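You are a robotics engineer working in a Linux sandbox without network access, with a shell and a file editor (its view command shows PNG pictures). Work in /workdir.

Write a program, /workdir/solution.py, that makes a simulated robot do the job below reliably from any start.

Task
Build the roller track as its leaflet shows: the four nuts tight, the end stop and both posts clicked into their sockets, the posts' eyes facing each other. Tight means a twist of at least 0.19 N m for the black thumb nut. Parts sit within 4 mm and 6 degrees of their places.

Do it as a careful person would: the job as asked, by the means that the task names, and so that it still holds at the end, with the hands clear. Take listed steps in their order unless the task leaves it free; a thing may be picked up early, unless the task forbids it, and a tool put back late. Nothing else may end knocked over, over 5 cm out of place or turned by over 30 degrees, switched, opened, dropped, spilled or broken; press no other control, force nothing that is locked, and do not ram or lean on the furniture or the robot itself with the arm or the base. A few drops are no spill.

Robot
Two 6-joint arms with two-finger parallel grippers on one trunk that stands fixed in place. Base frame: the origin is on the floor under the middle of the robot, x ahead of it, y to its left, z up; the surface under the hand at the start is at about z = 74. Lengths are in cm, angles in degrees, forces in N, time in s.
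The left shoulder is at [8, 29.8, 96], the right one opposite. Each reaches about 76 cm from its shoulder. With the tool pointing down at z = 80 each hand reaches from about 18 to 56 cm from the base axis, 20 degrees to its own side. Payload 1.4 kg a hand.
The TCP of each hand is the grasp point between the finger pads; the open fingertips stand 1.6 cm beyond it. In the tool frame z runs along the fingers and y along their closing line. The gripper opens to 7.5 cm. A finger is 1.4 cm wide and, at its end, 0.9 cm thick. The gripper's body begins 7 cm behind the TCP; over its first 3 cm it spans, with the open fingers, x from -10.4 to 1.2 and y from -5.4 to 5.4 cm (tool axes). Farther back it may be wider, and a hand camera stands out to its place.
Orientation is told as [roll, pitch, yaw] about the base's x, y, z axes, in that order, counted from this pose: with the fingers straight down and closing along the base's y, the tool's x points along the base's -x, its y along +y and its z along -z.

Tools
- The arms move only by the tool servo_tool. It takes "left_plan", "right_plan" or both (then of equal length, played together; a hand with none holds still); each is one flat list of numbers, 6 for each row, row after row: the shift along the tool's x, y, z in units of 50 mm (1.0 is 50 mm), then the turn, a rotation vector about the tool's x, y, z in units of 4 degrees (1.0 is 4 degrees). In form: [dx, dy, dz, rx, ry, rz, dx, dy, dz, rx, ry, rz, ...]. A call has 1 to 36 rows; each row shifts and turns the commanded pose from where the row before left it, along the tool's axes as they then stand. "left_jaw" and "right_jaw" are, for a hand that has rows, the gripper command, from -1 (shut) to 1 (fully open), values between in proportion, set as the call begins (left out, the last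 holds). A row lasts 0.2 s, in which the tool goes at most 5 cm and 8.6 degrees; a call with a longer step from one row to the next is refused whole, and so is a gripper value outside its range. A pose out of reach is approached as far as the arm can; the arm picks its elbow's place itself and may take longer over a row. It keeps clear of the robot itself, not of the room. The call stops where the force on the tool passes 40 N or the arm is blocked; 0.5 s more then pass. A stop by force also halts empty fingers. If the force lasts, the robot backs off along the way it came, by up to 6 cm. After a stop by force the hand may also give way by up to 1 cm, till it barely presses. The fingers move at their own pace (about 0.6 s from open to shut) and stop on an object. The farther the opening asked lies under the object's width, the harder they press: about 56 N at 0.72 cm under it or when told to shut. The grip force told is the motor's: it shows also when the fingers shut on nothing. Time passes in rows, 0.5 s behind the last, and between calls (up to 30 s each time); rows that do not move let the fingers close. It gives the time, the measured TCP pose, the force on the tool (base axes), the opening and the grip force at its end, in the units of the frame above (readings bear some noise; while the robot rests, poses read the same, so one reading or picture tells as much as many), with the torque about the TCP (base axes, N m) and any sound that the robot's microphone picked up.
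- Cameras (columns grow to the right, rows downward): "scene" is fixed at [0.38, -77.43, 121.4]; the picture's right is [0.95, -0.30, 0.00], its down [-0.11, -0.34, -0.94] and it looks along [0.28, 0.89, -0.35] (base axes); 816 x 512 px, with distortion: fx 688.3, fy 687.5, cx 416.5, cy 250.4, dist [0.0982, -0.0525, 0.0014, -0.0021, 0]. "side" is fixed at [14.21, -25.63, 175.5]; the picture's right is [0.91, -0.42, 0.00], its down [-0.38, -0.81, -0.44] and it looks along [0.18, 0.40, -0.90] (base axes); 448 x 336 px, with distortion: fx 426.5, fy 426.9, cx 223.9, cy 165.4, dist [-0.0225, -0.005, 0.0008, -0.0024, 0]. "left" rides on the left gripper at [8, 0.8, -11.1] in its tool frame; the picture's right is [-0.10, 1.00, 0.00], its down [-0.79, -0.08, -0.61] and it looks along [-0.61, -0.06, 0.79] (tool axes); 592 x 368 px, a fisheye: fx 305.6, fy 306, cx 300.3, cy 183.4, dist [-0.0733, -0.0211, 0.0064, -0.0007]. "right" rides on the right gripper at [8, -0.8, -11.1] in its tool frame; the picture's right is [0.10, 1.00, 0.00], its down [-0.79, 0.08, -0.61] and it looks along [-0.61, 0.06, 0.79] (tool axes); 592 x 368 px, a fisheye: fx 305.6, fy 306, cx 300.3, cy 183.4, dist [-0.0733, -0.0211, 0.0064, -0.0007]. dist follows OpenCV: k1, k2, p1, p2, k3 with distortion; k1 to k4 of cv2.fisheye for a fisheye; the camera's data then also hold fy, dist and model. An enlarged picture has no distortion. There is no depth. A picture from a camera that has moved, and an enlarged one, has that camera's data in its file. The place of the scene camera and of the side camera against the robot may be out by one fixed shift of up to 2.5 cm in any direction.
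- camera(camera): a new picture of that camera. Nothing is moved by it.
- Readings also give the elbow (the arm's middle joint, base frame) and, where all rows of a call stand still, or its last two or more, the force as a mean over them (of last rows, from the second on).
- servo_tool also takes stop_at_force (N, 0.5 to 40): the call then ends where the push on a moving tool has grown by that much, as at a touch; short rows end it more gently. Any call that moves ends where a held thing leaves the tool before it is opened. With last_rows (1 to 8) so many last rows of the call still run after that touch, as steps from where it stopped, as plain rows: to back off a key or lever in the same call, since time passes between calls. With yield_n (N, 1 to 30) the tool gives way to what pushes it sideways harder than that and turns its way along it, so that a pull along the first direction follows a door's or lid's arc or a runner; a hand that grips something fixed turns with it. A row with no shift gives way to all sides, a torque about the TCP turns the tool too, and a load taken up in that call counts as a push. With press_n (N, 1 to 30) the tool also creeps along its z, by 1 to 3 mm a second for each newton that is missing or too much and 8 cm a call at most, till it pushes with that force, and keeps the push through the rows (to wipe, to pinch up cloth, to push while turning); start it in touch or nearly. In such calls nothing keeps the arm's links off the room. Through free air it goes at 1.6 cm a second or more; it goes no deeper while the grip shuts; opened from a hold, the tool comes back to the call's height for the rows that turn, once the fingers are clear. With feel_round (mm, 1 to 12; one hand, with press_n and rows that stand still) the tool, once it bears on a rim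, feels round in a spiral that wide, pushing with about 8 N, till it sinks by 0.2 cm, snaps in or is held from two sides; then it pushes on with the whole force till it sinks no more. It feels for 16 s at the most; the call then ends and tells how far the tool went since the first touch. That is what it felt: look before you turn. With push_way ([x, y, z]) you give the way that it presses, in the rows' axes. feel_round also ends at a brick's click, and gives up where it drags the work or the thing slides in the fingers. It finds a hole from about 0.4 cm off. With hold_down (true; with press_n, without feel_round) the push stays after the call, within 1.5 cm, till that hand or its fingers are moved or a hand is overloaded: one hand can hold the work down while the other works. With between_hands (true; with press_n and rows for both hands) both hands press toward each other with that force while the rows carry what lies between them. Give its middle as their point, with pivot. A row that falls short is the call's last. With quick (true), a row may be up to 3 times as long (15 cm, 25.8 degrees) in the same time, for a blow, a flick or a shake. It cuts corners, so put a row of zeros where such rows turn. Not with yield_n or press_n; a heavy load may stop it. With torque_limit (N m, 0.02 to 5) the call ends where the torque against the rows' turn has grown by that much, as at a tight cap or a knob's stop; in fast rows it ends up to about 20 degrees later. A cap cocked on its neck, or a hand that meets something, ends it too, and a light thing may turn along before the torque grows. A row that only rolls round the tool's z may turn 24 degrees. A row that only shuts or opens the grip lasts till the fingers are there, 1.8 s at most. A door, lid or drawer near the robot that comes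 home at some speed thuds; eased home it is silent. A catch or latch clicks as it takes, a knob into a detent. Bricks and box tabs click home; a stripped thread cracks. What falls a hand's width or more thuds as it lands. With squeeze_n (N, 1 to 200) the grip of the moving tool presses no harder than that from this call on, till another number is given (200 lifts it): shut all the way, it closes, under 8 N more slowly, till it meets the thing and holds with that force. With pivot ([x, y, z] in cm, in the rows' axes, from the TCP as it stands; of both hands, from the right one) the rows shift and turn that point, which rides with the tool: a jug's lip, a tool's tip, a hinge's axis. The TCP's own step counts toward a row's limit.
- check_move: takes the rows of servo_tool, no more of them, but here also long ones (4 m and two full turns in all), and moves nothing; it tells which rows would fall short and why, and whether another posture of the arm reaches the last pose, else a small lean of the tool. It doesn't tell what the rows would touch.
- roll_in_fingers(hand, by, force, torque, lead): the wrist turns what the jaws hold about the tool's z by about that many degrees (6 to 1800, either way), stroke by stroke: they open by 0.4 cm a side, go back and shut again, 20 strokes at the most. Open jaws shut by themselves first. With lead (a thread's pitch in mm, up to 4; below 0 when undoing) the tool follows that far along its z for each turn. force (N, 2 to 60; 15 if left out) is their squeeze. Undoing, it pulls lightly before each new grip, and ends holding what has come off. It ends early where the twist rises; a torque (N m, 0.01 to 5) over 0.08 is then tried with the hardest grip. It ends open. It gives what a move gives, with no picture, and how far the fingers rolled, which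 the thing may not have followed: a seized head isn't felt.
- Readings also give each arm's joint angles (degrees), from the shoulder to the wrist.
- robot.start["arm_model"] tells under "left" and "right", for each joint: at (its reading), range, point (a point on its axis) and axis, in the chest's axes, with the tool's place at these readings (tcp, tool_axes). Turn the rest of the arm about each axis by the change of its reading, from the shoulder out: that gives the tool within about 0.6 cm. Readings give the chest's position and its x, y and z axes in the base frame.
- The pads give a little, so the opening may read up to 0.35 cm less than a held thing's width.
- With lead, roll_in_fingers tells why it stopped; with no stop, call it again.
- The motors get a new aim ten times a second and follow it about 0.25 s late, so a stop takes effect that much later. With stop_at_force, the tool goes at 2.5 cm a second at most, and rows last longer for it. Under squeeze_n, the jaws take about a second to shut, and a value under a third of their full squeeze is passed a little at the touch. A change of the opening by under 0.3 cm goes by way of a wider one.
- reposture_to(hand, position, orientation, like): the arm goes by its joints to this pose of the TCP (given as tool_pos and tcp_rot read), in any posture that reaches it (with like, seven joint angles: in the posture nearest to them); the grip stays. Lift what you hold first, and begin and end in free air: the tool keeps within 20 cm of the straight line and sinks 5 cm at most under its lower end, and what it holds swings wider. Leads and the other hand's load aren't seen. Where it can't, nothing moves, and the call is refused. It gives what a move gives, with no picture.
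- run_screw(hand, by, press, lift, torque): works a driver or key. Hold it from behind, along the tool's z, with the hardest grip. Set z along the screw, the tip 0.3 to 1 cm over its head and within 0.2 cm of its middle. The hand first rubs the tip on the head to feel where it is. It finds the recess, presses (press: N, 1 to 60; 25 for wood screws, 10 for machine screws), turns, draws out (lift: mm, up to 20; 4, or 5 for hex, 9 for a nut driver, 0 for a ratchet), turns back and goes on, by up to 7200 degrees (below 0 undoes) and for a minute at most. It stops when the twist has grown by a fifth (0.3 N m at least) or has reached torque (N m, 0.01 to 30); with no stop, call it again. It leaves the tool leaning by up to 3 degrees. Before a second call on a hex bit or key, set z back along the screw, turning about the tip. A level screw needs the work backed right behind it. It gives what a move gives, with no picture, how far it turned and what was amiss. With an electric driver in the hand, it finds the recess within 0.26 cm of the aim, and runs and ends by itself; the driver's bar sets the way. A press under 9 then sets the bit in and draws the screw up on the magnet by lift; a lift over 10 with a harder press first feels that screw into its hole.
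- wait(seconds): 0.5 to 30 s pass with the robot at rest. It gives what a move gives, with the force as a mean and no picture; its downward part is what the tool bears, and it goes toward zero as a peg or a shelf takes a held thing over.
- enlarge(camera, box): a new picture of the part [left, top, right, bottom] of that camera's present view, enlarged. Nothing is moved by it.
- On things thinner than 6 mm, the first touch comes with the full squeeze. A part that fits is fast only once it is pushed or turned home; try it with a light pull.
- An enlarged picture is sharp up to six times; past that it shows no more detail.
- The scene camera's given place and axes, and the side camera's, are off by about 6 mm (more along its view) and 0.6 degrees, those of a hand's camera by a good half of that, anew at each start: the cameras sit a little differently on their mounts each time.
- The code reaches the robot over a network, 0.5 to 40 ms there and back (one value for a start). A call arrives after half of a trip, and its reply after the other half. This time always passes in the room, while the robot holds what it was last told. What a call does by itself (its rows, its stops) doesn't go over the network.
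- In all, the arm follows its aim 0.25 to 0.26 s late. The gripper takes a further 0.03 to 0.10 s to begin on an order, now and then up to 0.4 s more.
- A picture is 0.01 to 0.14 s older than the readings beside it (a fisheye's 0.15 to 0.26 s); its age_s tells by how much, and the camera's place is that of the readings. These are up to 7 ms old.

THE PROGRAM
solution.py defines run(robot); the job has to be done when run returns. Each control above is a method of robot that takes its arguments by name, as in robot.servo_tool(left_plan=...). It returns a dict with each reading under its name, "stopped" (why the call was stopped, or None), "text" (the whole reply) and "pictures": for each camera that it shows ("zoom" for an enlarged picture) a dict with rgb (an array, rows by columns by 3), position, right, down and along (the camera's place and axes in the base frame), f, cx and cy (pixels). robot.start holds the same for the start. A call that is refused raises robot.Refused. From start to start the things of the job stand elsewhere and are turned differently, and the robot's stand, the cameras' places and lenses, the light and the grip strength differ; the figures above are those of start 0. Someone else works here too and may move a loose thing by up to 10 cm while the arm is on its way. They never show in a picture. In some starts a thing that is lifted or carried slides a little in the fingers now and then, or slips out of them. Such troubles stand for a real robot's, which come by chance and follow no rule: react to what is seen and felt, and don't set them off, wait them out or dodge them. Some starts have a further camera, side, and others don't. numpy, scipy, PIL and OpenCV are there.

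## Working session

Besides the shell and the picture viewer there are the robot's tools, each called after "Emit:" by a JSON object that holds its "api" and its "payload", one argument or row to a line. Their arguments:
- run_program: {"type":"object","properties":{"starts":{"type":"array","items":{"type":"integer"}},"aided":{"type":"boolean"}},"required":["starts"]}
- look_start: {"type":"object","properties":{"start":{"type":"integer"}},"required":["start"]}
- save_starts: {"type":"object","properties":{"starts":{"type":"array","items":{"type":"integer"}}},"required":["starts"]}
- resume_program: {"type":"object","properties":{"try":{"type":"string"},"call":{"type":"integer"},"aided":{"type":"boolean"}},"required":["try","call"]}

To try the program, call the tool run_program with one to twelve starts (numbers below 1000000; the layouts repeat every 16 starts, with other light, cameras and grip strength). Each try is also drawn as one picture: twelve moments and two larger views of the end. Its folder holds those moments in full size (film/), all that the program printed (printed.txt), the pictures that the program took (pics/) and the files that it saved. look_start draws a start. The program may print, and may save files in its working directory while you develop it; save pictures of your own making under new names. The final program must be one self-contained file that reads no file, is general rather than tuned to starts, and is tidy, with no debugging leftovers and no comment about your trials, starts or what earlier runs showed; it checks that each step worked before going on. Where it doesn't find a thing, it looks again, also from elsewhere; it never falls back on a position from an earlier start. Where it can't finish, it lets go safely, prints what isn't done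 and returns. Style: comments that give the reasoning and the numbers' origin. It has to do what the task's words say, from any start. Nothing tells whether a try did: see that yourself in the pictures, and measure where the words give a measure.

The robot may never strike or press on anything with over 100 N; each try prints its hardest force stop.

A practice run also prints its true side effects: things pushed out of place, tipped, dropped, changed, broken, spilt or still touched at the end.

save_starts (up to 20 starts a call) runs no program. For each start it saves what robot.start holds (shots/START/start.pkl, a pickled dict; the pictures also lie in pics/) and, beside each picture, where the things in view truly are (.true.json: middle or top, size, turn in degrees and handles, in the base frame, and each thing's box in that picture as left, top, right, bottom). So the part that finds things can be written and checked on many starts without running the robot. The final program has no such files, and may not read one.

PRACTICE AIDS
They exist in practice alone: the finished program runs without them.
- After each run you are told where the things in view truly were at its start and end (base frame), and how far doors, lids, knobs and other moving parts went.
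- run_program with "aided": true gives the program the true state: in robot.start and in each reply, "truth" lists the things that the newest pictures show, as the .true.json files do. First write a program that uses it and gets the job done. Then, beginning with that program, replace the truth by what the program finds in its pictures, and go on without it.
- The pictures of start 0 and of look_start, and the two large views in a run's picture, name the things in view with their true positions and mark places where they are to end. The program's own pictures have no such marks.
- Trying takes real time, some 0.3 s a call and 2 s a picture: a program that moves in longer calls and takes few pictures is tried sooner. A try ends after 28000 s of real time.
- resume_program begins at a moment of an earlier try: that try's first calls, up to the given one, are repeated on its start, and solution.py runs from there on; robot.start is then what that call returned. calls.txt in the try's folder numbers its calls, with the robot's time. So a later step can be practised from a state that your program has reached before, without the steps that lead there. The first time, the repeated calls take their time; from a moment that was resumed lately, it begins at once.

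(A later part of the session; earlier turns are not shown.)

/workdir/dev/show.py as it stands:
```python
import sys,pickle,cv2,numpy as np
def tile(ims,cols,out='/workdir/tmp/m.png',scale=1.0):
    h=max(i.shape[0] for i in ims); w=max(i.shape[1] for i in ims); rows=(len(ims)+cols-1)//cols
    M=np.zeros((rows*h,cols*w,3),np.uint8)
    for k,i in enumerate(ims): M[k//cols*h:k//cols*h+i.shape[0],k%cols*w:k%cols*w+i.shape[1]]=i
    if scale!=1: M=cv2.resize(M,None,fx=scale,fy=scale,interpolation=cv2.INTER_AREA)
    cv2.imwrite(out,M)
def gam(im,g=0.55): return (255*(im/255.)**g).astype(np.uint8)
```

```bash
cd /workdir; cat src/60_plan*
```

```text
# ----------------------------------------------------------------------------------------------------------- planning

class Part:
    """How a kind of part is handled.

    The fingers close across width, along its y turned by one of yaws, with the TCP at height and at one of the
    offsets along the fingers' breadth. They may come askew by one of rolls and swivels, for the part to right itself
    as they shut. It fits its seat in each of turns. At clear above the seat it is a centimetre over all that is
    built; it meets the seat at entry above it, and finds its way in when it is no more than play aside.
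    """

    def __init__(self, width, height, yaws, turns, clear, entry, play, offsets=(), rolls=(), swivels=()):
        self.width, self.height, self.yaws, self.turns = width, height, yaws, turns
        self.clear, self.entry, self.play = clear, entry, play
        self.offsets, self.rolls, self.swivels = ([0] + [a * s for a in sizes for s in SIGNS]
                                                  for sizes in (offsets, rolls, swivels))


ROUND = tuple(range(0, 360, 20))
PARTS = {  # in the leaflet's order
    "plate": Part(0.6, 3.9, (0, 180), (0, 180), 7.8, 4.6, 0.2, (1.8, 5.4), (5, 10, 15)),
    "roller": Part(2.0, 0.7, (90, -90), (0, 180), 3.9, 2.05, 0.2, (1,), (5, 10, 15, 20)),
    "rail": Part(1.6, 1.8, (0, 180), (0, 180), 3.6, 2.2, 0.12, (3, 6, 9.5), (4, 8, 12, 15)),
    "nut": Part(2.4, 1.95, ROUND, ROUND, 2.6, 1.0, 0.18),
    "stop": Part(0.96, 7.0, (90, -90), (0, 180), 8.2, 0.8, 0.13, (), (5, 10), (15, 30, 45)),
    "reflector": Part(1.94, 7.9, (0, 90, 180, 270), (0,), 7.0, 0.8, 0.13, (), (5,), (15, 30)),
}
PARTS["sender"] = PARTS["reflector"]
SEATS = {
    "plate": [shift(0, GAUGE * s, BED_TOP) for s in SIGNS],
    "roller": [shift(PITCH * i, 0, 4.4) for i in range(-2, 3)],
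    "rail": [shift(0, GAUGE * s, PILLAR_TOP) for s in SIGNS],
    "nut": [shift(STUD_X * sx, GAUGE * sy, RAIL_TOP) for sx in SIGNS for sy in SIGNS],
    "stop": [shift(STUD_X, 0, BED_TOP)],
    "reflector": [shift(0, SOCKET_Y, BED_TOP) @ Rz(180)],
    "sender": [shift(0, -SOCKET_Y, BED_TOP)],
}
FLAT = ("rail", "nut")  # these are gripped with the fingertips nearly on the table


def clearance(bodies, things, least):
    """The narrowest gap between any of the (solid, pose) bodies and any of the things, up to least."""
    corners = np.array([apply(M, solid.bounds) for solid, M in bodies])
    for thing in things:
        back, (low, high) = inv(thing.pose), thing.solid.bounds[[0, -1]]
        C = apply(back, corners)
        for k in np.flatnonzero(((C.max(1) > low - least) & (C.min(1) < high + least)).all(1)):
            solid, N = bodies[k][0], back @ bodies[k][1]
            for a, P in ((thing.solid, apply(N, solid.points)), (solid, apply(inv(N), thing.solid.points))):
                P = P[((P > a.bounds[0] - least) & (P < a.bounds[-1] + least)).all(1)]
                least = min(least, a.gap(P).min()) if len(P) else least
            if least < 0:
                return least
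    return least


class Grasp:
    """pick is the tool's pose on the part as the fingers come, hold its pose once they have righted the part.

    Costs here and below are rough ranks of risk; a plan under 2 is an easy one.
    """

    def __init__(self, kind, yaw, offset, pitch, roll, swivel, last):
        part, flat = PARTS[kind], kind in FLAT
        lean, tip = np.abs(np.sin(np.radians([pitch, roll]))), TIP * flat
        # A leaning fingertip must be higher by what its corner dips. A post's head reaches out toward its eye.
        at = shift(y=0.2 * (kind in POSTS)) @ Rz(yaw) @ shift(offset, 0, part.height - tip + flat * 0.6 * lean[0])
        hand = Ry(pitch) @ shift(z=tip) @ DOWN
        self.pick = shift(z=flat * lean[1] * (part.width / 2 + 0.6)) @ at @ Rz(swivel) @ Rx(roll) @ hand
        self.hold, self.roll, self.swivel = at @ hand, roll, swivel
        self.opening = part.width + (0.7 if kind == "roller" else 1.4 if flat else 2) + abs(swivel) / 20
        self.cost = (roll / {"roller": 25, "plate": 10}.get(kind, 7)) ** 2 + (swivel / 25) ** 2
        self.cost += abs(pitch) / 50 + abs(offset) / 30
        if last:  # a leaning or off-centre hold makes a part harder to aim
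            self.cost += (pitch / 30) ** 2 + (offset / 6) ** 2


def hover(M):
    """The pose back along the fingers from which a part is first looked at, with the fingertips over all parts."""
    return M @ shift(z=min(M[2, 3] - TABLE - 12.5, -5) / -M[2, 2])


@functools.lru_cache(None)
def grasps(kind, last):
    """All grasps, cheapest first; last tells that the part goes into its seat with them."""
    part, pitches = PARTS[kind], (0, -6, -12, -18, -26, -34, -42, 8, 16, 24, 30)
    return sorted((Grasp(kind, *way, last) for way in itertools.product(
        part.yaws, part.offsets, pitches, part.rolls, part.swivels)), key=lambda grasp: grasp.cost)


class Plan:
    """An arm takes a thing with a grasp to a goal: its seat in the bed's frame or, without one, a spot on the table."""

    def __init__(self, cost, thing, arm, grasp, goal):
        self.cost, self.thing, self.arm, self.grasp, self.goal = cost, thing, arm, grasp, goal
        self.seat = self.grip = None


class Planner(Scene):
    def strain(self, arm, *poses):
        """A cost for coming near a joint's stop, where there is little room to correct."""
        margin = np.inf
        for M in poses:
            margin = min(margin, arm.margin(M))
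            if margin < 2:
                return np.inf
        return max(14 - margin, 0) / 10

    def crowding(self, arm, thing, poses, width, swept=()):
        """A cost for the nearness of other things and of the table to the hand, and to the thing at the swept poses."""
        bodies = [body for M in poses for body in arm.bodies(M, width)] + [(thing.solid, M) for M in swept]
        if min(apply(M, solid.corners)[:, 2].min() for solid, M in bodies if solid in (PALM, CAMERA)) < TABLE + 1:
            return np.inf
        others = self.others(thing)
        loose = [t for t in others if not t.holder and t.kind in LOOSE]
        # The gap as a share of a comfortable one; a part that can be knocked over gets 0.7 cm more.
        gap = min(clearance(bodies, [t for t in others if t not in loose], 0.8) / 0.8,
                  clearance(bodies, [t for t in loose if t.kind in FLAT], 1.5) / 1.5,
                  (clearance(bodies, [t for t in loose if t.kind in STANDING], 2.2) - 0.7) / 1.5)
        if gap < 0.12:
            return np.inf
        near = self.clutter[norm(self.clutter - poses[0][:3, 3]) < 25]
        unknown = min([solid.gap(apply(inv(M), near)).min() for solid, M in bodies if len(near)] + [1.0])
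        return 4 * (1 - gap) ** 2 + 2 * (1 - max(unknown, 0))

    def room(self, arm, thing, grasp):
        """A cost for what is in the way of a grasp, or hides the thing from the camera just before it."""
        M = thing.pose @ grasp.pick
        swept = [M @ inv(grasp.hold)] if grasp.swivel else []
        cost = self.crowding(arm, thing, [M @ shift(z=-back) for back in (0, 2, 5, 8)], grasp.opening, swept)
        P, eye = apply(thing.pose, thing.solid.points[::3]), (M @ shift(z=-2) @ arm.mount)[:3, 3]
        hidden = [other.solid.hides(apply(inv(other.pose), P), apply(inv(other.pose), eye), 0.3)
                  for other in self.others(thing) if not thing.holder and norm(other.middle - eye) < 15 + other.solid.radius]
        share = np.any(hidden, 0).mean() if hidden else 0
        return cost + 3 * share / (1.1 - share)

    def best_goal(self, arm, thing, hold, goals, bound):
        """The cheapest of the (cost, pose) goals, which come in the order of their costs, for a part that is held so."""
        part, ranked, best = PARTS[thing.kind], [], (np.inf, None)
        for cost, goal in goals:
            if cost >= bound or len(ranked) >= 25:
                break
            cost += self.strain(arm, goal @ hold, shift(z=part.clear) @ goal @ hold)
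            ranked += [(cost, goal)] if cost < bound else []
        for cost, goal in sorted(ranked, key=first):
            if cost < min(best[0], bound):
                M = goal @ hold
                best = min(best, (cost + self.crowding(arm, thing, [M, M @ shift(z=-2)], part.width + 0.7), goal), key=first)
        return best

    def cheapest(self, thing, goals, last, bound=25.0):
        """The cheapest plan under a bound that takes a thing to one of the goals, or None."""
        best, known, pose = None, {}, thing.pose
        for grasp, arm in itertools.product(grasps(thing.kind, last), self.arms):
            if grasp.cost + goals[0][0] >= bound:
                break
            key = arm.side, grasp.hold.tobytes()
            cost = grasp.cost + known.get(key, goals[0])[0]
            if cost < bound:
                own = grasp.cost + self.strain(arm, pose @ grasp.pick, hover(pose @ grasp.pick))
                if own + goals[0][0] < bound and key not in known:
                    known[key] = self.best_goal(arm, thing, grasp.hold, goals, bound)
                cost = own + known.get(key, goals[0])[0]
            if cost < bound:
                cost += self.room(arm, thing, grasp)
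            if cost < bound:
                best, bound = Plan(cost, thing, arm, grasp, known[key][1]), cost - 0.3
        return best

    def seatings(self, kind, seat):
        """The poses in which a part fills its seat, with their costs."""
        rolls = (0, -8, 8, -16, 16) if kind == "roller" else (0,)
        return [(abs(roll) / 40, self.bed.pose @ seat @ Rz(a) @ Ry(roll)) for roll in rolls for a in PARTS[kind].turns]

    def spots(self, thing, seat):
        """Free poses on the table, with the cost of going on from each to the seat, cheapest first."""
        holds, goals = [], self.seatings(thing.kind, seat)
        for grasp, arm in itertools.product(grasps(thing.kind, True), self.arms):
            bound = min([cost for cost, _, _ in holds] + [8]) + 0.7
            if not grasp.roll and not grasp.swivel and grasp.cost < bound:
                holds.append((grasp.cost + self.best_goal(arm, thing, grasp.hold, goals, bound)[0], arm, grasp))
        holds = sorted(holds, key=first)[:4]
        corner, cell = np.array([21.0, -30.0]), 0.5
        cells = box(*(np.arange(a, a + 80, cell) for a in corner), [TABLE])
        free = (self.vacant(cells, self.others(thing), 0) & (apply(inv(self.front), cells)[:, 0] > -1.5)).reshape(160, 160)
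        free[tuple(np.round((self.clutter[:, :2] - corner) / cell).astype(int).clip(0, 159).T)] = False
        gaps = cv2.distanceTransform(np.pad(free[1:-1, 1:-1], 1).astype(np.uint8), cv2.DIST_L2, 5) * cell
        cells, found = cells.reshape(160, 160, 3)[:90:4, ::4].reshape(-1, 3), []
        for angle in range(0, 180 if thing.kind == "nut" else 360, 90 if thing.kind == "nut" else 15):
            P = (cells[:, None, :2] + apply(Rz(angle), thing.solid.points)[:, :2] - corner) / cell
            gap = gaps[tuple(np.moveaxis(np.round(P).astype(int).clip(0, 159), -1, 0))].min(1)
            for k in np.flatnonzero(gap > 1.5)[::1 + (thing.kind != "rail") * 2]:
                M = shift(*cells[k]) @ Rz(angle)
                cost = min(cost + self.strain(arm, hover(M @ grasp.pick), M @ grasp.pick) for cost, arm, grasp in holds)
                found.append((cost + max(4.5 - gap[k], 0) / 3 + norm(cells[k] - thing.middle) / 100, M))
        return sorted((spot for spot in found if spot[0] < np.inf), key=first)

    def plan(self, things, seat, relay=True):
        """The best way to fill a seat with one of the things: at once or, if that is hard, by way of a free spot."""
        best = None
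        for thing in things:
            if not best or best.cost > 2:
                best = self.cheapest(thing, self.seatings(thing.kind, seat), True, best.cost - 1 if best else 25) or best
        if best:
            best.seat = inv(self.bed.pose) @ best.goal
        for thing in things:
            if relay and thing.kind in LOOSE and (not best or best.seat is not None and best.cost > 3):
                spots = self.spots(thing, seat)
                best = spots and self.cheapest(thing, spots, False, best.cost - 0.5 if best else 25) or best
        return best

    def raking(self, rail):
        """The best way to hook the shut fingers behind an end of a far rail and draw it in: (arm, pose on it, pull)."""
        ways = []
        for arm, end, lean, spin in itertools.product(self.arms, pair(9), (24, 30, 36, 42), range(-110, 111, 20)):
            A = rail.pose @ shift(end)
            A = A @ Rz(180 * (apply(inv(A), arm.base)[1] > 0))  # its y now points away from the arm
            swing = np.degrees(np.arctan2(*(apply(A, (0, 2.5, 0)) - arm.base)[1::-1]))
            M = inv(A) @ shift(*A[:3, 3]) @ Rz(swing) @ Ry(-lean) @ Rz(spin) @ DOWN
            P = np.vstack([apply(M, finger.points) for finger in SOLID_FINGERS])
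            low = P[:, 2].min()  # the fingertips go 0.2 cm over the table and 0.6 cm behind the rail
            M = A @ shift(0, 1.4 - P[P[:, 2] < low + 1.1, 1].min(), 0.2 - low) @ M
            for pull in (7, 4):
                cost = lean / 20 + 8 / pull + self.strain(arm, M, hover(M))
                if cost < np.inf:
                    way, pivot = -pull * A[:3, 1], rail.pose @ shift(-end * 1.2)
                    swung = np.sign(np.cross(A[:3, 3] - pivot[:3, 3], way)[2]) * np.degrees(pull / 20)
                    cost += self.crowding(arm, rail, [M, M @ shift(z=-4), shift(*way / 2) @ M, shift(*way) @ M], 0,
                                          [pivot @ Rz(swung * t) @ inv(pivot) @ rail.pose for t in (0.3, 0.7, 1.1)])
                    ways.append((cost, arm, inv(rail.pose) @ M, way))
        return min([way for way in ways if way[0] < np.inf], key=first, default=[None])[1:]

    def stroke(self, nut, near):
        """The arm and its poses, in the bed's frame, for a long clockwise turn of a nut; the arm near is preferred.

        A hand that leans keeps its wrist nearer to the nut's axis, so it can turn a nut farther away.
        """
        best, at = (0, None, None), shift(*nut.local[:2, 3], RAIL_TOP + 0.2)
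        for arm, pitch in itertools.product(self.arms, (0, -6, -12, -18, -24)):
            hold, run = Grasp("nut", 0, 0, pitch, 0, 0, True).hold, []
            swing = np.degrees(np.arctan2(*(nut.middle - arm.base)[1::-1])) - heading(self.bed.pose)
            for yaw in range(120, -121, -8):
                M = self.bed.pose @ at @ Rz(swing + yaw) @ hold
                free = self.strain(arm, M, M @ shift(z=-3)) < 1 and self.crowding(arm, nut, [M], 3.6) < np.inf
                run = run + [at @ Rz(swing + yaw) @ hold] if free else []
                best = max(best, (min(len(run), 24) * (1 + pitch / 60) * (1 + (arm is near)), arm, run[-24:]), key=first)
        if best[0] < 3:
            raise Trouble("no arm can turn a nut there")
        return best[1:]
```

```bash
cd /workdir; cat src/70_hands* src/80_job* dev/hooks.py dev/e11.py dev/off.py dev/v.py dev/lg.sh
```

```text
# ------------------------------------------------------------------------------------------------ taking and setting

def spread(a, b, reach):
    """First steps for a fit: a grid of three by three along two axes."""
    return [reach * (i * np.eye(6)[a] + j * np.eye(6)[b]) for i in (0, -1, 1) for j in (0, -1, 1)]


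TIGHT = 0.32  # N m: the task's 0.19, and up to 0.1 of the wrist's own friction in the reading


class Hands(Planner):
    def locate(self, thing, view, rough):
        """Puts a resting thing, with all that it holds, where the view shows it; tells whether the view does."""
        group = [thing] + [t for t in self.things if t.holder is thing]
        spin = 0.01 if thing.kind == "nut" else np.degrees(1 / thing.solid.radius)
        doubt = np.array([1, 1, 0.6, 0.7, 0.7, 0.6 * spin]) * (0.7 if rough else 0.25)
        if thing.holder:
            doubt[2:5] = 0.005, 0.03, 0.03
        if rough:
            fit = best_fit(group, view, doubt, spread(0, 1, 0.8), self.things)
            if fit.score < 0.45:
                fit = max(fit, best_fit(group, view, 1.5 * doubt, spread(0, 1, 1.7), self.things), key=lambda f: f.score)
        else:
            fit = Fit(group, [view], doubt, (0.3, 0.15, 0.08), self.things)
        LOG("locate", thing.kind, fit.x, fit.score, fit.count)
        if fit.score > 0.33:
            thing.put(fit.pose, thing.holder)
        return fit.score > 0.33 or not rough and fit.count < 30  # too little of it is in view to tell

    def find(self, arm, thing, rough):
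        """Looks at a resting thing and at what holds it. Returns how far it is from where it was expected."""
        before, view = thing.bounds, arm.look(thing.bounds, 2.5 if rough or thing.holder else 1)
        if not (self.locate(thing.holder or thing, view, rough) and (not thing.holder or self.locate(thing, view, False))):
            raise Astray("the %s does not show where it was" % thing.kind)
        return norm(thing.bounds.mean(0) - before.mean(0))

    def see_grip(self, view, plan, loose=False):
        """Measures how the held thing sits in the fingers, which centre it and square it but for its pitch.

        One picture tells its distance poorly, so what was known before counts for much, unless it has clearly slid.
        """
        thing = plan.thing
        thing.local = plan.grip
        along = 0.3 if thing.kind == "rail" else 0.02  # a rail's ends are too far off to be seen well at the pick
        fit = Fit([thing], [view], (along, 0.04, 0.02, 0.2, 0.15, 0.25), (0.25, 0.15, 0.08), self.things, view.tool)
        slid = best_fit([thing], view, (0.4, 0.04, 0.3, 0.2, 3, 0.25), spread(0, 2, 0.4), self.things, view.tool, 0.3)
        LOG("grip", fit.x, fit.score, "or", slid.x, slid.score, fit.count)
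        if slid.score > (1.03 if loose else 1.15) * fit.score:
            fit, plan.grip = slid, step(slid.x * (1, 0, 1, 0, 1, 0)) @ plan.grip
        thing.put(fit.pose, plan.arm)

    def pick(self, plan):
        arm, thing, grasp = plan.arm, plan.thing, plan.grasp
        part = PARTS[thing.kind]
        # From here the fingertips are 0.6 cm over the part's top.
        near = grasp.pick @ shift(z=part.height - TIP - thing.solid.bounds[-1, 2] - 0.6)
        self.go(arm, hover(thing.pose @ grasp.pick), width=grasp.opening)
        self.find(arm, thing, True)
        if self.room(arm, thing, grasp) == np.inf or arm.margin(thing.pose @ grasp.pick) < -1:
            raise Trouble("the %s cannot be taken as planned" % thing.kind)
        for _ in range(3):
            arm.slide(thing.pose @ near, 1.5)
            if self.find(arm, thing, False) < 0.35:
                break
        arm.settle(thing.pose @ near, (0, 0, TIP), 0.15, 0.8)
        M = thing.pose @ grasp.pick
        arm.slide(M, 1.5)
        arm.settle(M, (0, 0, TIP / 2), 0.12, 0.8, tries=2)
        LOG("down", twist(inv(M) @ arm.pose), arm.force)
        # As a rolled hand shuts, its lower fingertip leaves the table; so it follows down, to keep the upper one low.
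        sink = 0.02 * abs(grasp.roll) * (thing.kind in FLAT)
        arm.play([arm.inverse(shift(z=-sink) @ arm.forward(arm.goal))], 5, 0, squeeze_n=200)
        LOG("shut", arm.width, arm.reply[arm.side + "_grip_force"], twist(inv(M) @ arm.pose))
        if abs(arm.width - part.width + 0.1) > 0.35:
            raise Astray("the fingers shut to %.1f cm on the %s" % (arm.width, thing.kind))
        plan.grip = step(twist(inv(arm.pose) @ M) * (1, 0, 1, 0, 1, 0)) @ inv(grasp.hold)
        arm.held, thing.holder, thing.local = thing, arm, plan.grip
        arm.slide(shift(z=2.5) @ M, 1.3)
        self.see_grip(arm.look(thing.bounds, 0.8), plan, bool(grasp.roll or grasp.swivel))

    def release(self, arm, holder):
        thing = arm.held
        thing.put(thing.pose, holder)
        arm.held = None
        arm.jaws(PARTS[thing.kind].width + 0.7)
        arm.back_off()

    def set_down(self, plan):
        """Stands the held part on its spot. The soft arm is aimed 0.3 cm too low, so that the part surely bears."""
        arm, M = plan.arm, plan.goal @ inv(plan.thing.local)
        self.go(arm, shift(z=1.5) @ M)
        arm.settle(M, plan.thing.local[:3, 3], 0.3, 1, 1.0, 2)
        arm.nudge(M, plan.thing.local[:3, 3], 9, -0.3)
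        LOG("set", twist(inv(plan.goal) @ plan.thing.pose), arm.force)
        self.release(arm, None)
        self.find(arm, plan.thing, True)

    def rake(self, rail, arm, hook, pull):
        self.go(arm, hover(rail.pose @ hook), width=0)
        self.find(arm, rail, True)
        M = rail.pose @ hook
        arm.slide(M @ shift(z=-2.5), 1.5)
        arm.settle(M @ shift(z=-2.5), (0, 0, TIP), 0.2, 1, tries=2)
        arm.slide(M, 1.5)
        LOG("hook", twist(inv(M) @ arm.pose), arm.force)
        arm.slide(shift(*pull) @ M, 0.6)
        LOG("raked", twist(inv(shift(*pull) @ M) @ arm.pose), arm.force)
        arm.slide(shift(*pull * 0.9 + (0, 0, 4)) @ M, 1.5)
        self.seek(rail)

    def misfit(self, thing, seat):
        """The steps of a part's ends from their places in the seat, in the bed's frame."""
        P = thing.solid.bounds[::2] * ((0, 1, 0) if thing.kind == "roller" else (1, 1, 0))
        return apply(inv(self.bed.pose) @ thing.pose, P) - apply(seat, P)

    def sight_seat(self, plan, rough=False):
        """One picture of the held part and the bed, which tells the one's place against the other."""
        thing, goal = plan.thing, self.bed.pose @ plan.seat
        view = plan.arm.look(np.vstack([thing.bounds, apply(goal, thing.solid.bounds),
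                                        apply(goal, box(pair(4), pair(4), [0]))]), 1.5)
        if not (self.locate(self.bed, view, rough) or not rough and self.locate(self.bed, view, True)):
            raise Trouble("the bed does not show where it was")
        self.see_grip(view, plan)

    def over_seat(self, plan, x=0.0, y=0.0, z=0.0):
        """The tool's pose that has the held part so far from its seat, along the bed's axes."""
        return self.bed.pose @ shift(x, y, z) @ plan.seat @ inv(plan.thing.local)

    def align(self, plan, aside):
        """Brings the held part to 0.4 cm over where it would meet its seat, and so far aside."""
        thing, part = plan.thing, PARTS[plan.thing.kind]
        sharp = np.array([0.5, 0.5, np.degrees(0.04 / norm(thing.solid.bounds[0, :2]))])
        for _ in range(4):
            off = self.misfit(thing, plan.seat) - (*aside, part.entry + 0.4)
            LOG("  off", off[[0, 3]].ravel(), plan.arm.force)
            if norm(off[:, :2]).max() < 0.6 * part.play and abs(off[:, 2]).max() < 0.3:
                break
            square = norm((off - off.mean(0))[:, :2]).max() < 0.4 * part.play and np.ptp(off[:, 2]) < 0.2
            plan.arm.nudge(self.over_seat(plan, *aside, part.entry), thing.local[:3, 3], 9 if square else sharp, 0.4)

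    def insert(self, plan):
        """Tries the part in its seat with light pecks, each aimed by a new picture, and lowers it once it goes in."""
        arm, thing, part = plan.arm, plan.thing, PARTS[plan.thing.kind]
        self.go(arm, self.over_seat(plan, z=part.clear))
        arm.heard = ""
        self.sight_seat(plan, True)
        if thing.kind == "stop":  # it has only 0.2 cm to spare between the nuts, so it comes in from the track's end
            arm.slide(self.over_seat(plan, 1.7, 0, part.clear), 1.5)
            arm.slide(self.over_seat(plan, 1.7, 0, part.entry + 0.9), 1.5)
            self.sight_seat(plan)
            self.align(plan, (1.7, 0))
        arm.slide(self.over_seat(plan, z=part.entry + 0.6), 1.5)
        # A picture is least sure along its own direction, so later pecks vary along that first.
        away = unit((inv(self.bed.pose) @ arm.pose)[:2, 0]) * 1.2 * part.play
        for i, j in (0, 0), (0, 0), (1, 0), (-1, 0), (0, 1), (0, -1), (2, 0), (-2, 0):
            aside = i * away + j * away[::-1] * (1, -1)
            self.align(plan, aside)
            self.sight_seat(plan)
            self.align(plan, aside)
            arm.nudge(self.over_seat(plan, *aside, part.entry), thing.local[:3, 3], 9, -0.55)
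            self.sight_seat(plan)
            LOG("peck", i, j, self.misfit(thing, plan.seat)[[0, 3]].ravel(), arm.force, arm.heard)
            if self.misfit(thing, plan.seat)[:, 2].max() < part.entry - 0.3:
                break
            arm.slide(self.over_seat(plan, *aside, part.entry + 0.6))
        else:
            raise Trouble("the %s does not go in" % thing.kind)
        if thing.kind == "nut":  # it drops onto the thread by itself
            return
        arm.slide(self.over_seat(plan, z=-0.3), 0.8)
        LOG("lowered", self.misfit(thing, plan.seat)[[0, 3]].ravel(), arm.force, arm.heard)
        if thing.kind in STANDING:
            # The soft arm presses some 6 N harder for each step; the sockets take their parts with a snap.
            for depth in (0.55, 0.8, 1.05, 1.3):
                if "snap" not in arm.heard.split("pop")[-1] and arm.force[2] < 25:
                    arm.slide(self.over_seat(plan, z=-depth))
                    LOG("press", self.misfit(thing, plan.seat)[[0, 3]].ravel(), arm.force, arm.heard)
            if "snap" not in arm.heard.split("pop")[-1]:
                raise Trouble("the %s does not click" % thing.kind)

    def seated(self, thing, view):
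        """Whether a view shows the part within the task's 0.4 cm of where it should be on the bed."""
        if not (self.locate(self.bed, view, False) or self.locate(self.bed, view, True)):
            return False
        fit = Fit([thing], [view], (0.2, 0.2, 0.2, 1, 1, 1), (0.3, 0.15, 0.08), self.things)
        LOG("placed", thing.kind, fit.x, fit.score, fit.count, norm(apply(fit.move, thing.bounds) - thing.bounds).max())
        return fit.score > 0.4 and norm(apply(fit.move, thing.bounds) - thing.bounds).max() < 0.4

    def confirm(self, arm, thing):
        if not (self.seated(thing, arm.look(thing.bounds, 4)) or
                any(self.seated(thing, self.close_view(thing.bounds, yaw, 5)) for yaw in (0, 70))):
            raise Astray("the %s is not in its seat" % thing.kind)

    def tighten(self, nut, near):
        """Runs a nut down in strokes of the wrist, then twists it in small steps till the torque reads TIGHT."""
        arm, poses = self.stroke(nut, near)
        LOG("stroke", arm.side, len(poses), tilt(poses[0]))
        self.go(arm, self.bed.pose @ poses[0] @ shift(z=-2.5), width=3.8)
        self.locate(self.bed, arm.look(nut.bounds, 4), True)
        arm.slide(shift(z=0.15) @ self.bed.pose @ poses[0])
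        # Each stroke sinks a little more than the thread's 0.1 cm a turn, to keep the nut on it.
        path = [arm.inverse(shift(z=z) @ self.bed.pose @ M) for z, M in zip(np.linspace(0.15, 0, len(poses)), poses)]
        small_steps = [a + (b - a) * t for a, b in zip(path[:6], path[1:]) for t in (1 / 3, 2 / 3, 1)]
        squeeze, snug = 22, False
        for k in range(6 + 400 // len(path)):  # the thread takes six turns; this allows nine
            arm.jaws(0, 5, squeeze_n=squeeze)
            if arm.width < PARTS["nut"].width - 0.5:
                raise Astray("the nut is not on its stud")
            before = arm.torque[2], arm.width, apply(inv(self.bed.pose @ nut.local), arm.pose[:3, 3])
            tight = False
            if snug:
                for q in small_steps:
                    arm.play([q], 1)
                    LOG("  twist", q[5] - path[0][5], arm.q[5] - path[0][5], arm.torque, arm.heard)
                    tight = arm.torque[2] >= TIGHT
                    if tight:
                        break
                squeeze, snug = squeeze + 8 * (arm.torque[2] > TIGHT / 2), False  # the fingers may have slipped round it
                HOOK("tight", self, arm, path, tight)
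            else:
                snug = not arm.play(path[1:], 1, torque_limit=0.22)
            LOG("turn", k, *before, "->", arm.torque[2], apply(inv(self.bed.pose @ nut.local), arm.pose[:3, 3]), arm.force, arm.reply["stopped"], arm.heard)
            arm.jaws(3.8)
            arm.restart()
            if tight:
                return arm.back_off(3)
            done = np.argmin([abs(q[5] - arm.q[5]) for q in path])
            arm.play(path[done::-1], 2)
            arm.rebase()
            if abs(arm.q - path[0]).max() > 0.5:
                arm.play(path[:1], 2)
        raise Trouble("the nut does not get tight")


# ---------------------------------------------------------------------------------------------------------------- job

class Job(Hands):
    def install(self, plan):
        """Takes a part and carries out its plan; tells whether it is in its seat afterwards."""
        arm, thing = plan.arm, plan.thing
        self.pick(plan)
        if plan.seat is None:
            self.set_down(plan)
            return False
        self.insert(plan)
        self.release(arm, self.bed)
        thing.local = plan.seat
        if thing.kind == "nut":
            thing.local = shift(z=0.55) @ plan.seat  # where the thread begins
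            self.confirm(arm, thing)
            self.tighten(thing, arm)
            thing.local = plan.seat
        self.confirm(arm, thing)
        return True

    def fill(self, kind, seat):
        """Gets a part of a kind into a seat, starting afresh after whatever goes wrong."""
        relays = 0
        for _ in range(8):
            things = sorted((thing for thing in self.things if thing.kind == kind and thing.holder is not self.bed),
                            key=lambda thing: norm(thing.middle - self.arms[0].base))
            plan = self.plan(things, seat, relays < 3)
            hook = kind == "rail" and (not plan or plan.cost > 6.5) and self.raking(things[0])
            if not plan and not hook:
                raise Trouble("no grasp brings a %s to its seat" % kind)
            arm, thing = (hook[0], things[0]) if hook else (plan.arm, plan.thing)
            LOG("RAKE", arm.side, hook[2], tilt(hook[1])) if hook else LOG("PLAN", kind, arm.side, plan.cost, thing.middle, plan.grasp.hold[:3, 3], "tilt %.0f" % tilt(plan.grasp.hold), plan.grasp.roll, plan.grasp.swivel, plan.goal[:2, 3] if plan.seat is None else "")
            try:
                if hook:
                    self.rake(thing, *hook)
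                elif self.install(plan):
                    return
                relays += not hook
            except Trouble as trouble:
                print("Trying again:", trouble)
                LOG("TROUBLE", trouble, arm.heard)
                CHECK(self, "trouble")
                if isinstance(trouble, Astray):
                    self.recover(arm, thing)
                else:
                    self.let_go(arm)
        raise Trouble("a %s could not be put in" % kind)

    def recover(self, arm, thing):
        """Frees the hand from a part that is not where it should be, and finds the part."""
        arm.held = None
        thing.put(thing.pose, None)
        arm.jaws(max(arm.width, PARTS[thing.kind].width + 0.8))
        arm.back_off()
        self.seek(thing)

    def let_go(self, arm):
        """Frees the hand, standing what it holds on a free spot."""
        if arm.held:
            arm.slide(shift(z=2) @ arm.pose)
            thing = arm.held
            spots = self.spots(thing, SEATS[thing.kind][0])
            cost, goal = self.best_goal(arm, thing, inv(thing.local), spots, 25)
            if goal is None:
                raise Trouble("there is no room to put the %s down" % thing.kind)
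            self.set_down(Plan(cost, thing, arm, None, goal))
        else:
            arm.jaws(max(arm.width, 1) + 0.8)
            arm.back_off()


# ==== development hooks (not part of the final program) ====
import pickle as _pk, os as _os, time as _time, glob as _glob, traceback as _tb
np.set_printoptions(suppress=True,precision=2,linewidth=200,legacy='1.25')
_LOG=open('log.txt','w',buffering=1) if not globals().get('OFFLINE') else None
_NV=[0]; _SC=[]
def _clock(): return max([x.reply['clock'] for x in getattr(_SC[0],'arms',[])] or [0]) if _SC else 0
def LOG(*a):
    print('[%.1f v%d]'%(_clock(),_NV[0]-1),*[('%.2f'%x if isinstance(x,float) else x) for x in a],file=_LOG)
_START=int(_os.getcwd().split('start')[-1].split('_')[0]) if 'start' in _os.getcwd() else 0
if not globals().get('OFFLINE'):
    _vi=View.__init__
    def _vinit(self,arm,picture):
        _vi(self,arm,picture); self.index=_NV[0]; _NV[0]+=1; ts=_SC[0].things
        _os.makedirs('views',exist_ok=True)
        _pk.dump(dict(side=arm.side,width=arm.width,pic={**picture,'rgb':None},told_mount=arm.told_mount,mount=arm.mount,offsets=arm.offsets,base=arm.base,told_base=arm.told_base,first=arm.first,errors=arm.errors,lash=arm.lash,white=arm.white,clock=arm.reply['clock'],
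                      held=arm.held and (arm.held.kind,arm.held.local),hi=arm.held and ts.index(arm.held),things=[(t.kind,t.pose) for t in ts],holders=[ts.index(t.holder) if t.holder in ts else None for t in ts]),open('views/%d.pkl'%self.index,'wb'))
    View.__init__=_vinit
    _si=Scene.__init__
    def _sinit(self,*a): _SC.append(self); self.things=[]; _si(self,*a)
    Scene.__init__=_sinit
def CHECK(job,name):
    "pickles the job's state for resume_program"
    robot=job.arms[0].robot; pics=[a.reply.get('pictures') for a in job.arms]
    class P(_pk.Pickler):
        def persistent_id(s,o):
            if o is robot: return 'robot'
            if isinstance(o,View) or o is not None and any(o is p for p in pics): return 'none'
            if isinstance(o,type) and globals().get(o.__name__) is o: return o.__name__
    with open('ck_%.2f_%s.pkl'%(_clock(),name.replace(' ','-')),'wb') as f: P(f).dump(job)
    LOG('CHECK',name,'cpu %.0f'%_time.process_time())
def RESTORE(cls,robot,f=None):
    if f is None:
        fs=_glob.glob('/workdir/tmp/ck/%d_*.pkl'%_START); t=lambda f: float(f.split('_')[-1][:-4]); f=min(fs,key=lambda f:abs(t(f)-robot.start['clock'])); LOG('restored',f,robot.start['clock'])
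    class U(_pk.Unpickler):
        def persistent_load(s,k): return robot if k=='robot' else None if k=='none' else globals().get(k,cls)
    job=U(open(f,'rb')).load(); job.__class__=cls; _SC[:]=[job]; return job
def COMPARE(job):
    T=_pk.load(open('/workdir/tmp/truth.pkl','rb'))[_START%16]; o=''
    for t in job.things:
        c=[(norm(t.middle[:2]-m[:2]),(heading(t.pose)-y+180)%360-180) for n,m,y in T if t.kind in n.replace('reflector post','reflector')]
        if c: d,a=min(c); o+=' %s %.1f'%(t.kind[:3],d)+(' (%.0f)'%a if t.kind in POSTS else '')
    LOG('vs truth',o)
def SKIP(cls,robot):
    "takes the survey of this start from an earlier try"
    f=sorted(_glob.glob('/workdir/runs/*_start%d/ck_*_survey.pkl'%_START))[-1]; job=RESTORE(cls,robot,f)
    for a in job.arms: a.read=None; a.lash=np.zeros(6); a.note(robot.start); a.restart()
    return job
_DID=[]
def HOOK(name,job,arm,path,tight):
    if not tight or _DID or _START not in (32,34,35): return
    _DID.append(1); q=arm.goal; d=(path[1]-path[0])/3*(1 if _START!=34 else -1)
    if _START==32: arm.jaws(0,5,squeeze_n=200)
    for i in range(1,22):
        arm.play([q+d*i],1); LOG('  EXP',arm.goal[5]-path[0][5],arm.q[5]-path[0][5],arm.torque,arm.heard)
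def run(robot):
    try:
        if robot.start['clock']>1: job=RESTORE(Job,robot)
        else: job=Job(robot); job.survey(); COMPARE(job); CHECK(job,'survey')
        for kind in PARTS:
            for k,seat in enumerate(SEATS[kind]):
                if any(t.holder is job.bed and t.kind==kind and norm(t.local[:3,3]-seat[:3,3])<1.5 for t in job.things): continue
                if kind=='nut' and not any(t.holder is job.bed and t.kind=='rail' and t.local[1,3]*seat[1,3]>0 for t in job.things): continue
                if kind=='roller' and sum(t.holder is job.bed and t.kind=='plate' for t in job.things)<2: continue
                try: job.fill(kind,seat); CHECK(job,'%s%d'%(kind,k))
                except (Trouble,KeyError,IndexError):
                    LOG('FAILED',kind,k,_tb.format_exc())
                    if any(a.held for a in job.arms): return
        for a in job.arms: job.park(a)
    except Exception: LOG(_tb.format_exc())
import os; os.environ['OMP_NUM_THREADS']=os.environ['OPENBLAS_NUM_THREADS']='1'
import pickle,glob,time,sys,numpy as np,cv2
from show import tile,gam
OFFLINE=True
exec(compile(''.join(open(f).read() for f in sorted(glob.glob('/workdir/src/*.py'))),'src','exec'))
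np.set_printoptions(suppress=True,precision=2,linewidth=200)
LOG=print
START=pickle.load(open('/workdir/shots/0/start.pkl','rb')); TRUTH=pickle.load(open('/workdir/tmp/truth.pkl','rb'))
class _R: start=START
def rundir(r): return glob.glob(f'/workdir/runs/{r}*')[0]
def load(r,idx=None,arms=None):
    d=rundir(r); fs=sorted(glob.glob(d+'/pics/*_zoom.png'),key=lambda f:int(os.path.basename(f).split('_')[0])); ms=sorted(int(os.path.basename(f)[:-4]) for f in glob.glob(d+'/views/*.pkl')); out=[]
    for i,f in zip(ms,fs[-len(ms):] if len(fs)>len(ms) else fs):
        if idx is not None and i not in idx: continue
        m=pickle.load(open(f'{d}/views/{i}.pkl','rb'))
        a=Arm(_R,m['side']) if arms is None else arms.setdefault(m['side'],Arm(_R,m['side']))
        for k in('told_mount','mount','offsets','base','width'): setattr(a,k,m[k])
        a.lash=m.get('lash',np.zeros(6)); a.white=m.get('white'); a.told_base=m.get('told_base',m['base']); a.first=m.get('first',a.first); a.errors=m.get('errors',a.errors)
        v=View(a,{**m['pic'],'rgb':np.ascontiguousarray(cv2.imread(f)[:,:,::-1])}); v.meta=m; v.index=i
        v.things=[Thing(k,p) for k,p in m['things']]; out.append(v)
        for t,h in zip(v.things,m.get('holders',[])):
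            if h is not None: t.put(t.pose,v.things[h])
        a.read=v.read; a.lash=np.zeros(6)
        if m.get('hi') is not None: a.held=v.things[m['hi']]; a.held.put(v.tool@m['held'][1],a)
    return out
def draw(v,items=(),scale=1,g=0.8,label=None):
    im=cv2.resize(gam(v.rgb[:,:,::-1],g),None,fx=scale,fy=scale,interpolation=cv2.INTER_CUBIC if scale>1 else cv2.INTER_AREA)
    for t in items:
        m=Match(v,[t],0.05,items)
        if not len(m.P): continue
        w=m.hits(np.eye(4))
        for p,k in zip(m.px,w): cv2.circle(im,tuple(np.round(((p+.5)*scale-.5)*8).astype(int)),7,(0,255,0) if k>0.3 else (255,0,255),-1,cv2.LINE_AA,3)
    cv2.putText(im,label or str(v.index),(3,14),0,.5,(0,0,255),1,cv2.LINE_AA); return im
def job_from(run,name,cls=None):
    g=dict(globals()); g['OFFLINE']=True; exec(open('/workdir/dev/hooks.py').read(),g)
    return g['RESTORE'](cls or globals().get('Job',Hands),None,sorted(glob.glob(rundir(run)+'/ck_*_%s.pkl'%name))[-1])
from off import *
# v.py run idx... : draws views with the things as known at that time (or from a checkpoint: -c name; -n: as known at the next view)
a=sys.argv[1:]; ck=None; sc=None
if '-c' in a: i=a.index('-c'); ck=job_from(a[0],a[i+1]); del a[i:i+2]
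if '-s' in a: i=a.index('-s'); sc=float(a[i+1]); del a[i:i+2]
bare='-b' in a; nxt='-n' in a; a=[x for x in a if x not in('-b','-n')]
ims=[]
for v in load(a[0],list(map(int,a[1:]))):
    T=ck.things if ck else v.things
    if nxt:
        m=pickle.load(open(rundir(a[0])+'/views/%d.pkl'%(v.index+1),'rb')); T=[Thing(k,v.tool@m['held'][1] if i==m['hi']==v.meta['hi'] else p) for i,(k,p) in enumerate(m['things'])]
    ims.append(draw(v,[] if bare else T,sc or (1 if len(a)<6 else .66)))
tile(ims,2 if len(ims)<5 else 3)
#!/bin/bash
grep -hE '^\[|Error|Trouble|line ' /workdir/runs/$1*/log.txt | grep -v calib | sed -E 's/ +/ /g; s/\[ /[/g; s/ \]/]/g; s/([ [-])0\./\1./g' | cut -c1-${2:-170}
```

View /workdir/start0/pics/000_scene.png

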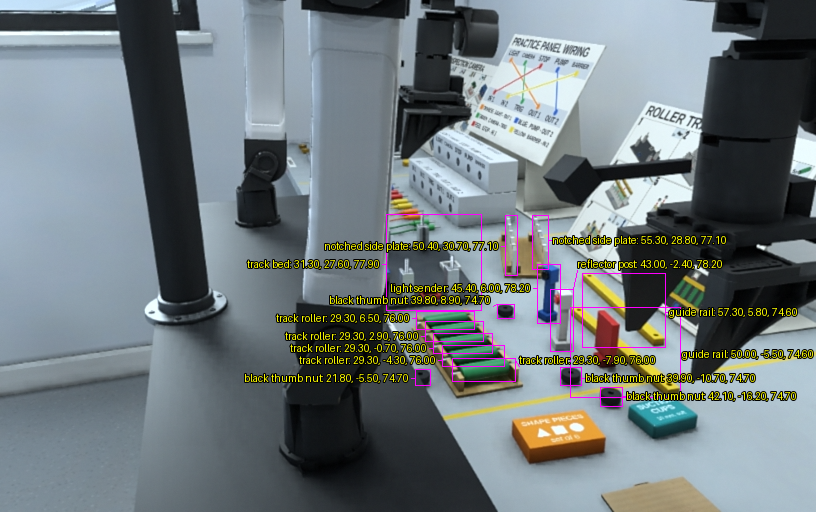

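```bash
cd /workdir; ls runs/021_start35 | head -50; dev/lg.sh 021_start35 150 | grep -v miss | wc -l; dev/lg.sh 021_start35 150 | grep -E 'PLAN|TROUBLE|CHECK|FAILED|RAKE|placed|twist|EXP' | head -120
```

```text
calls.txt
ck_114.30_survey.pkl
ck_1201.20_nut1.pkl
ck_148.20_plate0.pkl
ck_1526.00_nut2.pkl
ck_1647.40_trouble.pkl
ck_183.80_plate1.pkl
ck_1981.80_nut3.pkl
ck_2091.40_trouble.pkl
ck_214.00_roller0.pkl
ck_2269.60_trouble.pkl
ck_2300.50_trouble.pkl
ck_248.90_roller1.pkl
ck_2496.80_reflector0.pkl
ck_2544.00_sender0.pkl
ck_284.70_roller2.pkl
ck_325.90_roller3.pkl
ck_366.90_roller4.pkl
ck_417.10_rail0.pkl
ck_496.10_rail1.pkl
ck_595.40_trouble.pkl
ck_903.00_nut0.pkl
film
film.png
log.txt
pics
printed.txt
solution.py
views
1025
[114.3 v17] CHECK survey cpu 48
[114.3 v17] PLAN plate left .00 [50.33 37.72 77.1] [. . 3.9] tilt 0 0 0 
[148.2 v24] placed plate [-.04 .03 -.01 .03 -.17 .07] .81 248 .07
[148.2 v24] CHECK plate0 cpu 52
[148.2 v24] PLAN plate left .37 [55.46 36.27 77.06] [. . 3.9] tilt 0 -5 0 
[183.8 v31] placed plate [-.06 -.04 -.02 -.4 -.18 -.02] .83 247 .09
[183.8 v31] CHECK plate1 cpu 56
[183.8 v31] PLAN roller left 1.32 [29.77 12.67 76.] [-. 1. .7] tilt 0 5 0 
[214.0 v38] placed roller [-.02 .2 .11 -.5 .03 .23] .72 132 .26
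[214.0 v38] CHECK roller0 cpu 62
[214.0 v38] PLAN roller left 2.54 [29.88 8.57 75.97] [. . .7] tilt 0 0 0 
[248.9 v45] placed roller [. .17 .08 -.55 . .29] .71 138 .22
[248.9 v45] CHECK roller1 cpu 71
[248.9 v45] PLAN roller left 2.58 [29.72 5.06 76.1] [. . .7] tilt 0 0 0 
[284.7 v52] placed roller [. .13 .04 -.39 -.03 -.26] .73 141 .16
[284.7 v52] CHECK roller2 cpu 79
[284.7 v52] PLAN roller left 2.58 [29.7 1.49 76.22] [. . .7] tilt 0 0 0 
[325.9 v59] placed roller [-.03 .13 -.01 -.17 -.03 -.09] .71 136 .14
[325.9 v59] CHECK roller3 cpu 88
[325.9 v59] PLAN roller left 2.25 [29.51 -2.1 76.27] [-. 1. .7] tilt 0 -5 0 
[366.9 v66] placed roller [-.01 .09 -.08 -.34 -.01 -.18] .69 137 .14
[366.9 v66] CHECK roller4 cpu 95
[366.9 v66] PLAN rail left 1.69 [54.51 7.21 74.58] [.33 -. 1.89] tilt 12 4 0 
[417.1 v73] placed rail [. .01 .05 .05 -. -.02] .85 223 .05
[417.1 v73] CHECK rail0 cpu 100
[417.1 v73] PLAN rail right 1.19 [50.7 -10.65 74.59] [-.17 . 1.85] tilt 6 0 0 [43. 2.]
[450.7 v77] PLAN rail left 1.05 [43. 1.65 74.73] [. . 1.8] tilt 0 0 0 
[496.1 v84] placed rail [-.02 .01 .12 .23 .24 .06] .84 314 .17
[496.1 v84] CHECK rail1 cpu 110
[496.1 v84] PLAN nut left 1.46 [20.21 5.59 74.7] [.41 -.15 2.05] tilt 16 0 0 
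[595.4 v104] TROUBLE the nut does not go in 
[595.4 v104] CHECK trouble cpu 131
[612.8 v105] PLAN nut left .02 [41.2 9.97 75.27] [. . 1.95] tilt 0 0 0 
[656.7 v114] placed nut [.08 .06 .09 -.44 1.26 .06] .77 151 .18
[872.8 v115] twist -2.80 -1.80 [-.03 -.04 .09] 
[874.2 v115] twist -5.60 -5.42 [-.06 .02 .02] 
[875.2 v115] twist -8.40 -7.72 [-.06 -.02 .05] 
[876.6 v115] twist -11.14 -10.78 [.12 . .03] 
[877.5 v115] twist -13.88 -12.78 [.04 .04 .13] 
[878.4 v115] twist -16.62 -14.73 [-.02 .07 .28] 
[879.4 v115] twist -19.29 -17.12 [-.05 .08 .33] 
[880.3 v115] EXP -22.09 -19.79 [-.06 .06 .38] 
[881.2 v115] EXP -24.89 -22.37 [-.02 . .38] 
[882.1 v115] EXP -27.69 -25.09 [-.01 .07 .34] 
[883.0 v115] EXP -30.49 -28.08 [-.05 .03 .34] 
[884.0 v115] EXP -33.30 -30.89 [-.07 .08 .34] 
[884.9 v115] EXP -36.10 -33.87 [.01 .04 .28] 
[886.3 v115] EXP -38.90 -37.26 [-.05 .11 .2] 
[887.2 v115] EXP -41.70 -39.74 [.03 -.01 .21] 
[888.2 v115] EXP -44.50 -42.65 [-.02 .06 .23] 
[889.1 v115] EXP -47.30 -45.50 [.06 -.07 .2] 
[890.0 v115] EXP -50.10 -48.21 [-.04 .04 .16] 
[890.9 v115] EXP -52.90 -51.12 [-.01 -.01 .14] 
[891.8 v115] EXP -55.70 -54.30 [-.09 .04 .05] 
[892.8 v115] EXP -58.50 -57.31 [-.05 .03 .03] 
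[894.2 v115] EXP -61.30 -59.78 [-.03 .08 .02] 
[895.1 v115] EXP -64.10 -62.16 [-.01 .05 .06] 
[896.0 v115] EXP -66.90 -64.70 [-.02 -.01 .07] 
[896.9 v115] EXP -69.70 -67.25 [-.04 .01 .11] 
[897.9 v115] EXP -72.50 -69.77 [-.04 .12 .11] 
[898.8 v115] EXP -75.30 -72.25 [-.01 .04 .1] 
[899.7 v115] EXP -78.10 -74.75 [-.05 .1 .13] 
[903.0 v116] placed nut [-.01 .08 .05 -.06 .52 .13] .85 149 .10
[903.0 v116] CHECK nut0 cpu 151
[903.0 v116] PLAN nut left .62 [58.41 21.71 74.7] [-.22 -.38 2.05] tilt 16 0 0 
[978.1 v129] placed nut [-.08 -.1 .08 .92 -1.05 -.1] .83 139 .20
[1183.0 v130] twist -2.78 -.93 [-.05 .06 .24] 
[1183.9 v130] twist -5.56 -3.25 [-.07 -.01 .25] 
[1184.8 v130] twist -8.35 -6.20 [-.09 .01 .23] 
[1185.8 v130] twist -11.08 -9.33 [-.08 .01 .21] 
[1186.8 v130] twist -13.81 -11.83 [-.04 .03 .21] 
[1187.7 v130] twist -16.54 -15.05 [.02 -.02 .2] 
[1188.6 v130] twist -19.22 -17.67 [-.08 . .17] 
[1189.5 v130] twist -21.91 -20.49 [-.04 .05 .14] 
[1190.5 v130] twist -24.59 -23.18 [-.05 .03 .13] 
[1191.9 v130] twist -27.22 -26.59 [-.09 .06 -.02] 
[1192.8 v130] twist -29.86 -29.22 [-.04 .02 .03] 
[1194.2 v130] twist -32.49 -31.56 [-.05 .12 .06] 
[1195.2 v130] twist -35.08 -33.59 [-.06 .08 .17] 
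[1196.1 v130] twist -37.67 -35.78 [-.04 -.01 .2] 
[1197.0 v130] twist -40.26 -38.19 [-.07 .02 .26] 
[1197.9 v130] twist -42.81 -40.39 [. .11 .32] 
[1201.2 v131] placed nut [-.01 .05 .05 .63 -.41 .09] .76 149 .09
[1201.2 v131] CHECK nut1 cpu 175
[1201.2 v131] PLAN nut right 1.27 [22.25 -11.25 74.7] [.34 -.28 2.05] tilt 16 0 0 [41. 2.]
[1257.5 v135] PLAN nut left .03 [40.91 1.83 74.9] [. . 1.95] tilt 0 0 0 
[1311.3 v144] placed nut [-.16 -.07 .17 .07 -.12 -.02] .70 152 .25
[1521.1 v145] twist -2.80 -1.09 [.08 .08 .26] 
[1522.0 v145] twist -5.60 -3.60 [-.01 .11 .29] 
[1523.0 v145] twist -8.40 -6.39 [.01 .09 .33] 
[1526.0 v146] placed nut [.14 -.02 .25 .84 -1.27 .08] .72 151 .32
[1526.0 v146] CHECK nut2 cpu 224
[1526.0 v146] PLAN nut left 3.40 [22.38 23. 74.7] [.11 -.64 2.06] tilt 24 0 0 
[1647.4 v167] TROUBLE the nut does not go in 
[1647.4 v167] CHECK trouble cpu 253
[1674.1 v168] PLAN nut left .02 [41.51 13.52 75.11] [. . 1.95] tilt 0 0 0 
[1758.7 v183] placed nut [.09 .23 -.06 -.77 -.59 .08] .68 139 .28
[1967.7 v184] twist -2.80 -1.28 [-.03 .06 .17] 
[1968.7 v184] twist -5.60 -3.87 [.01 .02 .19] 
[1969.6 v184] twist -8.39 -7.13 [-.05 .12 .13] 
[1970.5 v184] twist -11.13 -10.22 [-.02 .03 .06] 
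[1971.9 v184] twist -13.87 -13.76 [.01 .05 .] 
[1973.0 v184] twist -16.61 -15.92 [. . .02] 
[1974.0 v184] twist -19.29 -18.50 [-.02 -.07 .1] 
[1974.9 v184] twist -21.97 -20.62 [.01 .05 .16] 
[1975.8 v184] twist -24.65 -23.07 [. -.01 .19] 
[1976.7 v184] twist -27.28 -25.41 [.02 .05 .27] 
[1977.7 v184] twist -29.91 -27.69 [-.02 .08 .3] 
[1978.6 v184] twist -32.54 -30.25 [.04 .03 .32] 
[1981.8 v185] placed nut [.03 .09 .12 .89 -.57 -.09] .75 141 .18
[1981.8 v185] CHECK nut3 cpu 282
[1981.8 v185] PLAN stop left 1.07 [31.39 -7.29 77.4] [. . 7.] tilt 6 0 0 
[2091.4 v206] TROUBLE the stop does not go in 
[2091.4 v206] CHECK trouble cpu 301
[2106.2 v207] PLAN stop left 1.07 [50.98 19.96 77.47] [. . 7.] tilt 6 0 0 
[2269.6 v228] TROUBLE the stop does not go in 
[2269.6 v228] CHECK trouble cpu 327
[2284.9 v229] PLAN stop left 1.07 [51.96 21.49 77.81] [. . 7.] tilt 6 0 0 
[2300.5 v231] TROUBLE the fingers shut to .0 cm on the stop 
[2300.5 v231] CHECK trouble cpu 332
```

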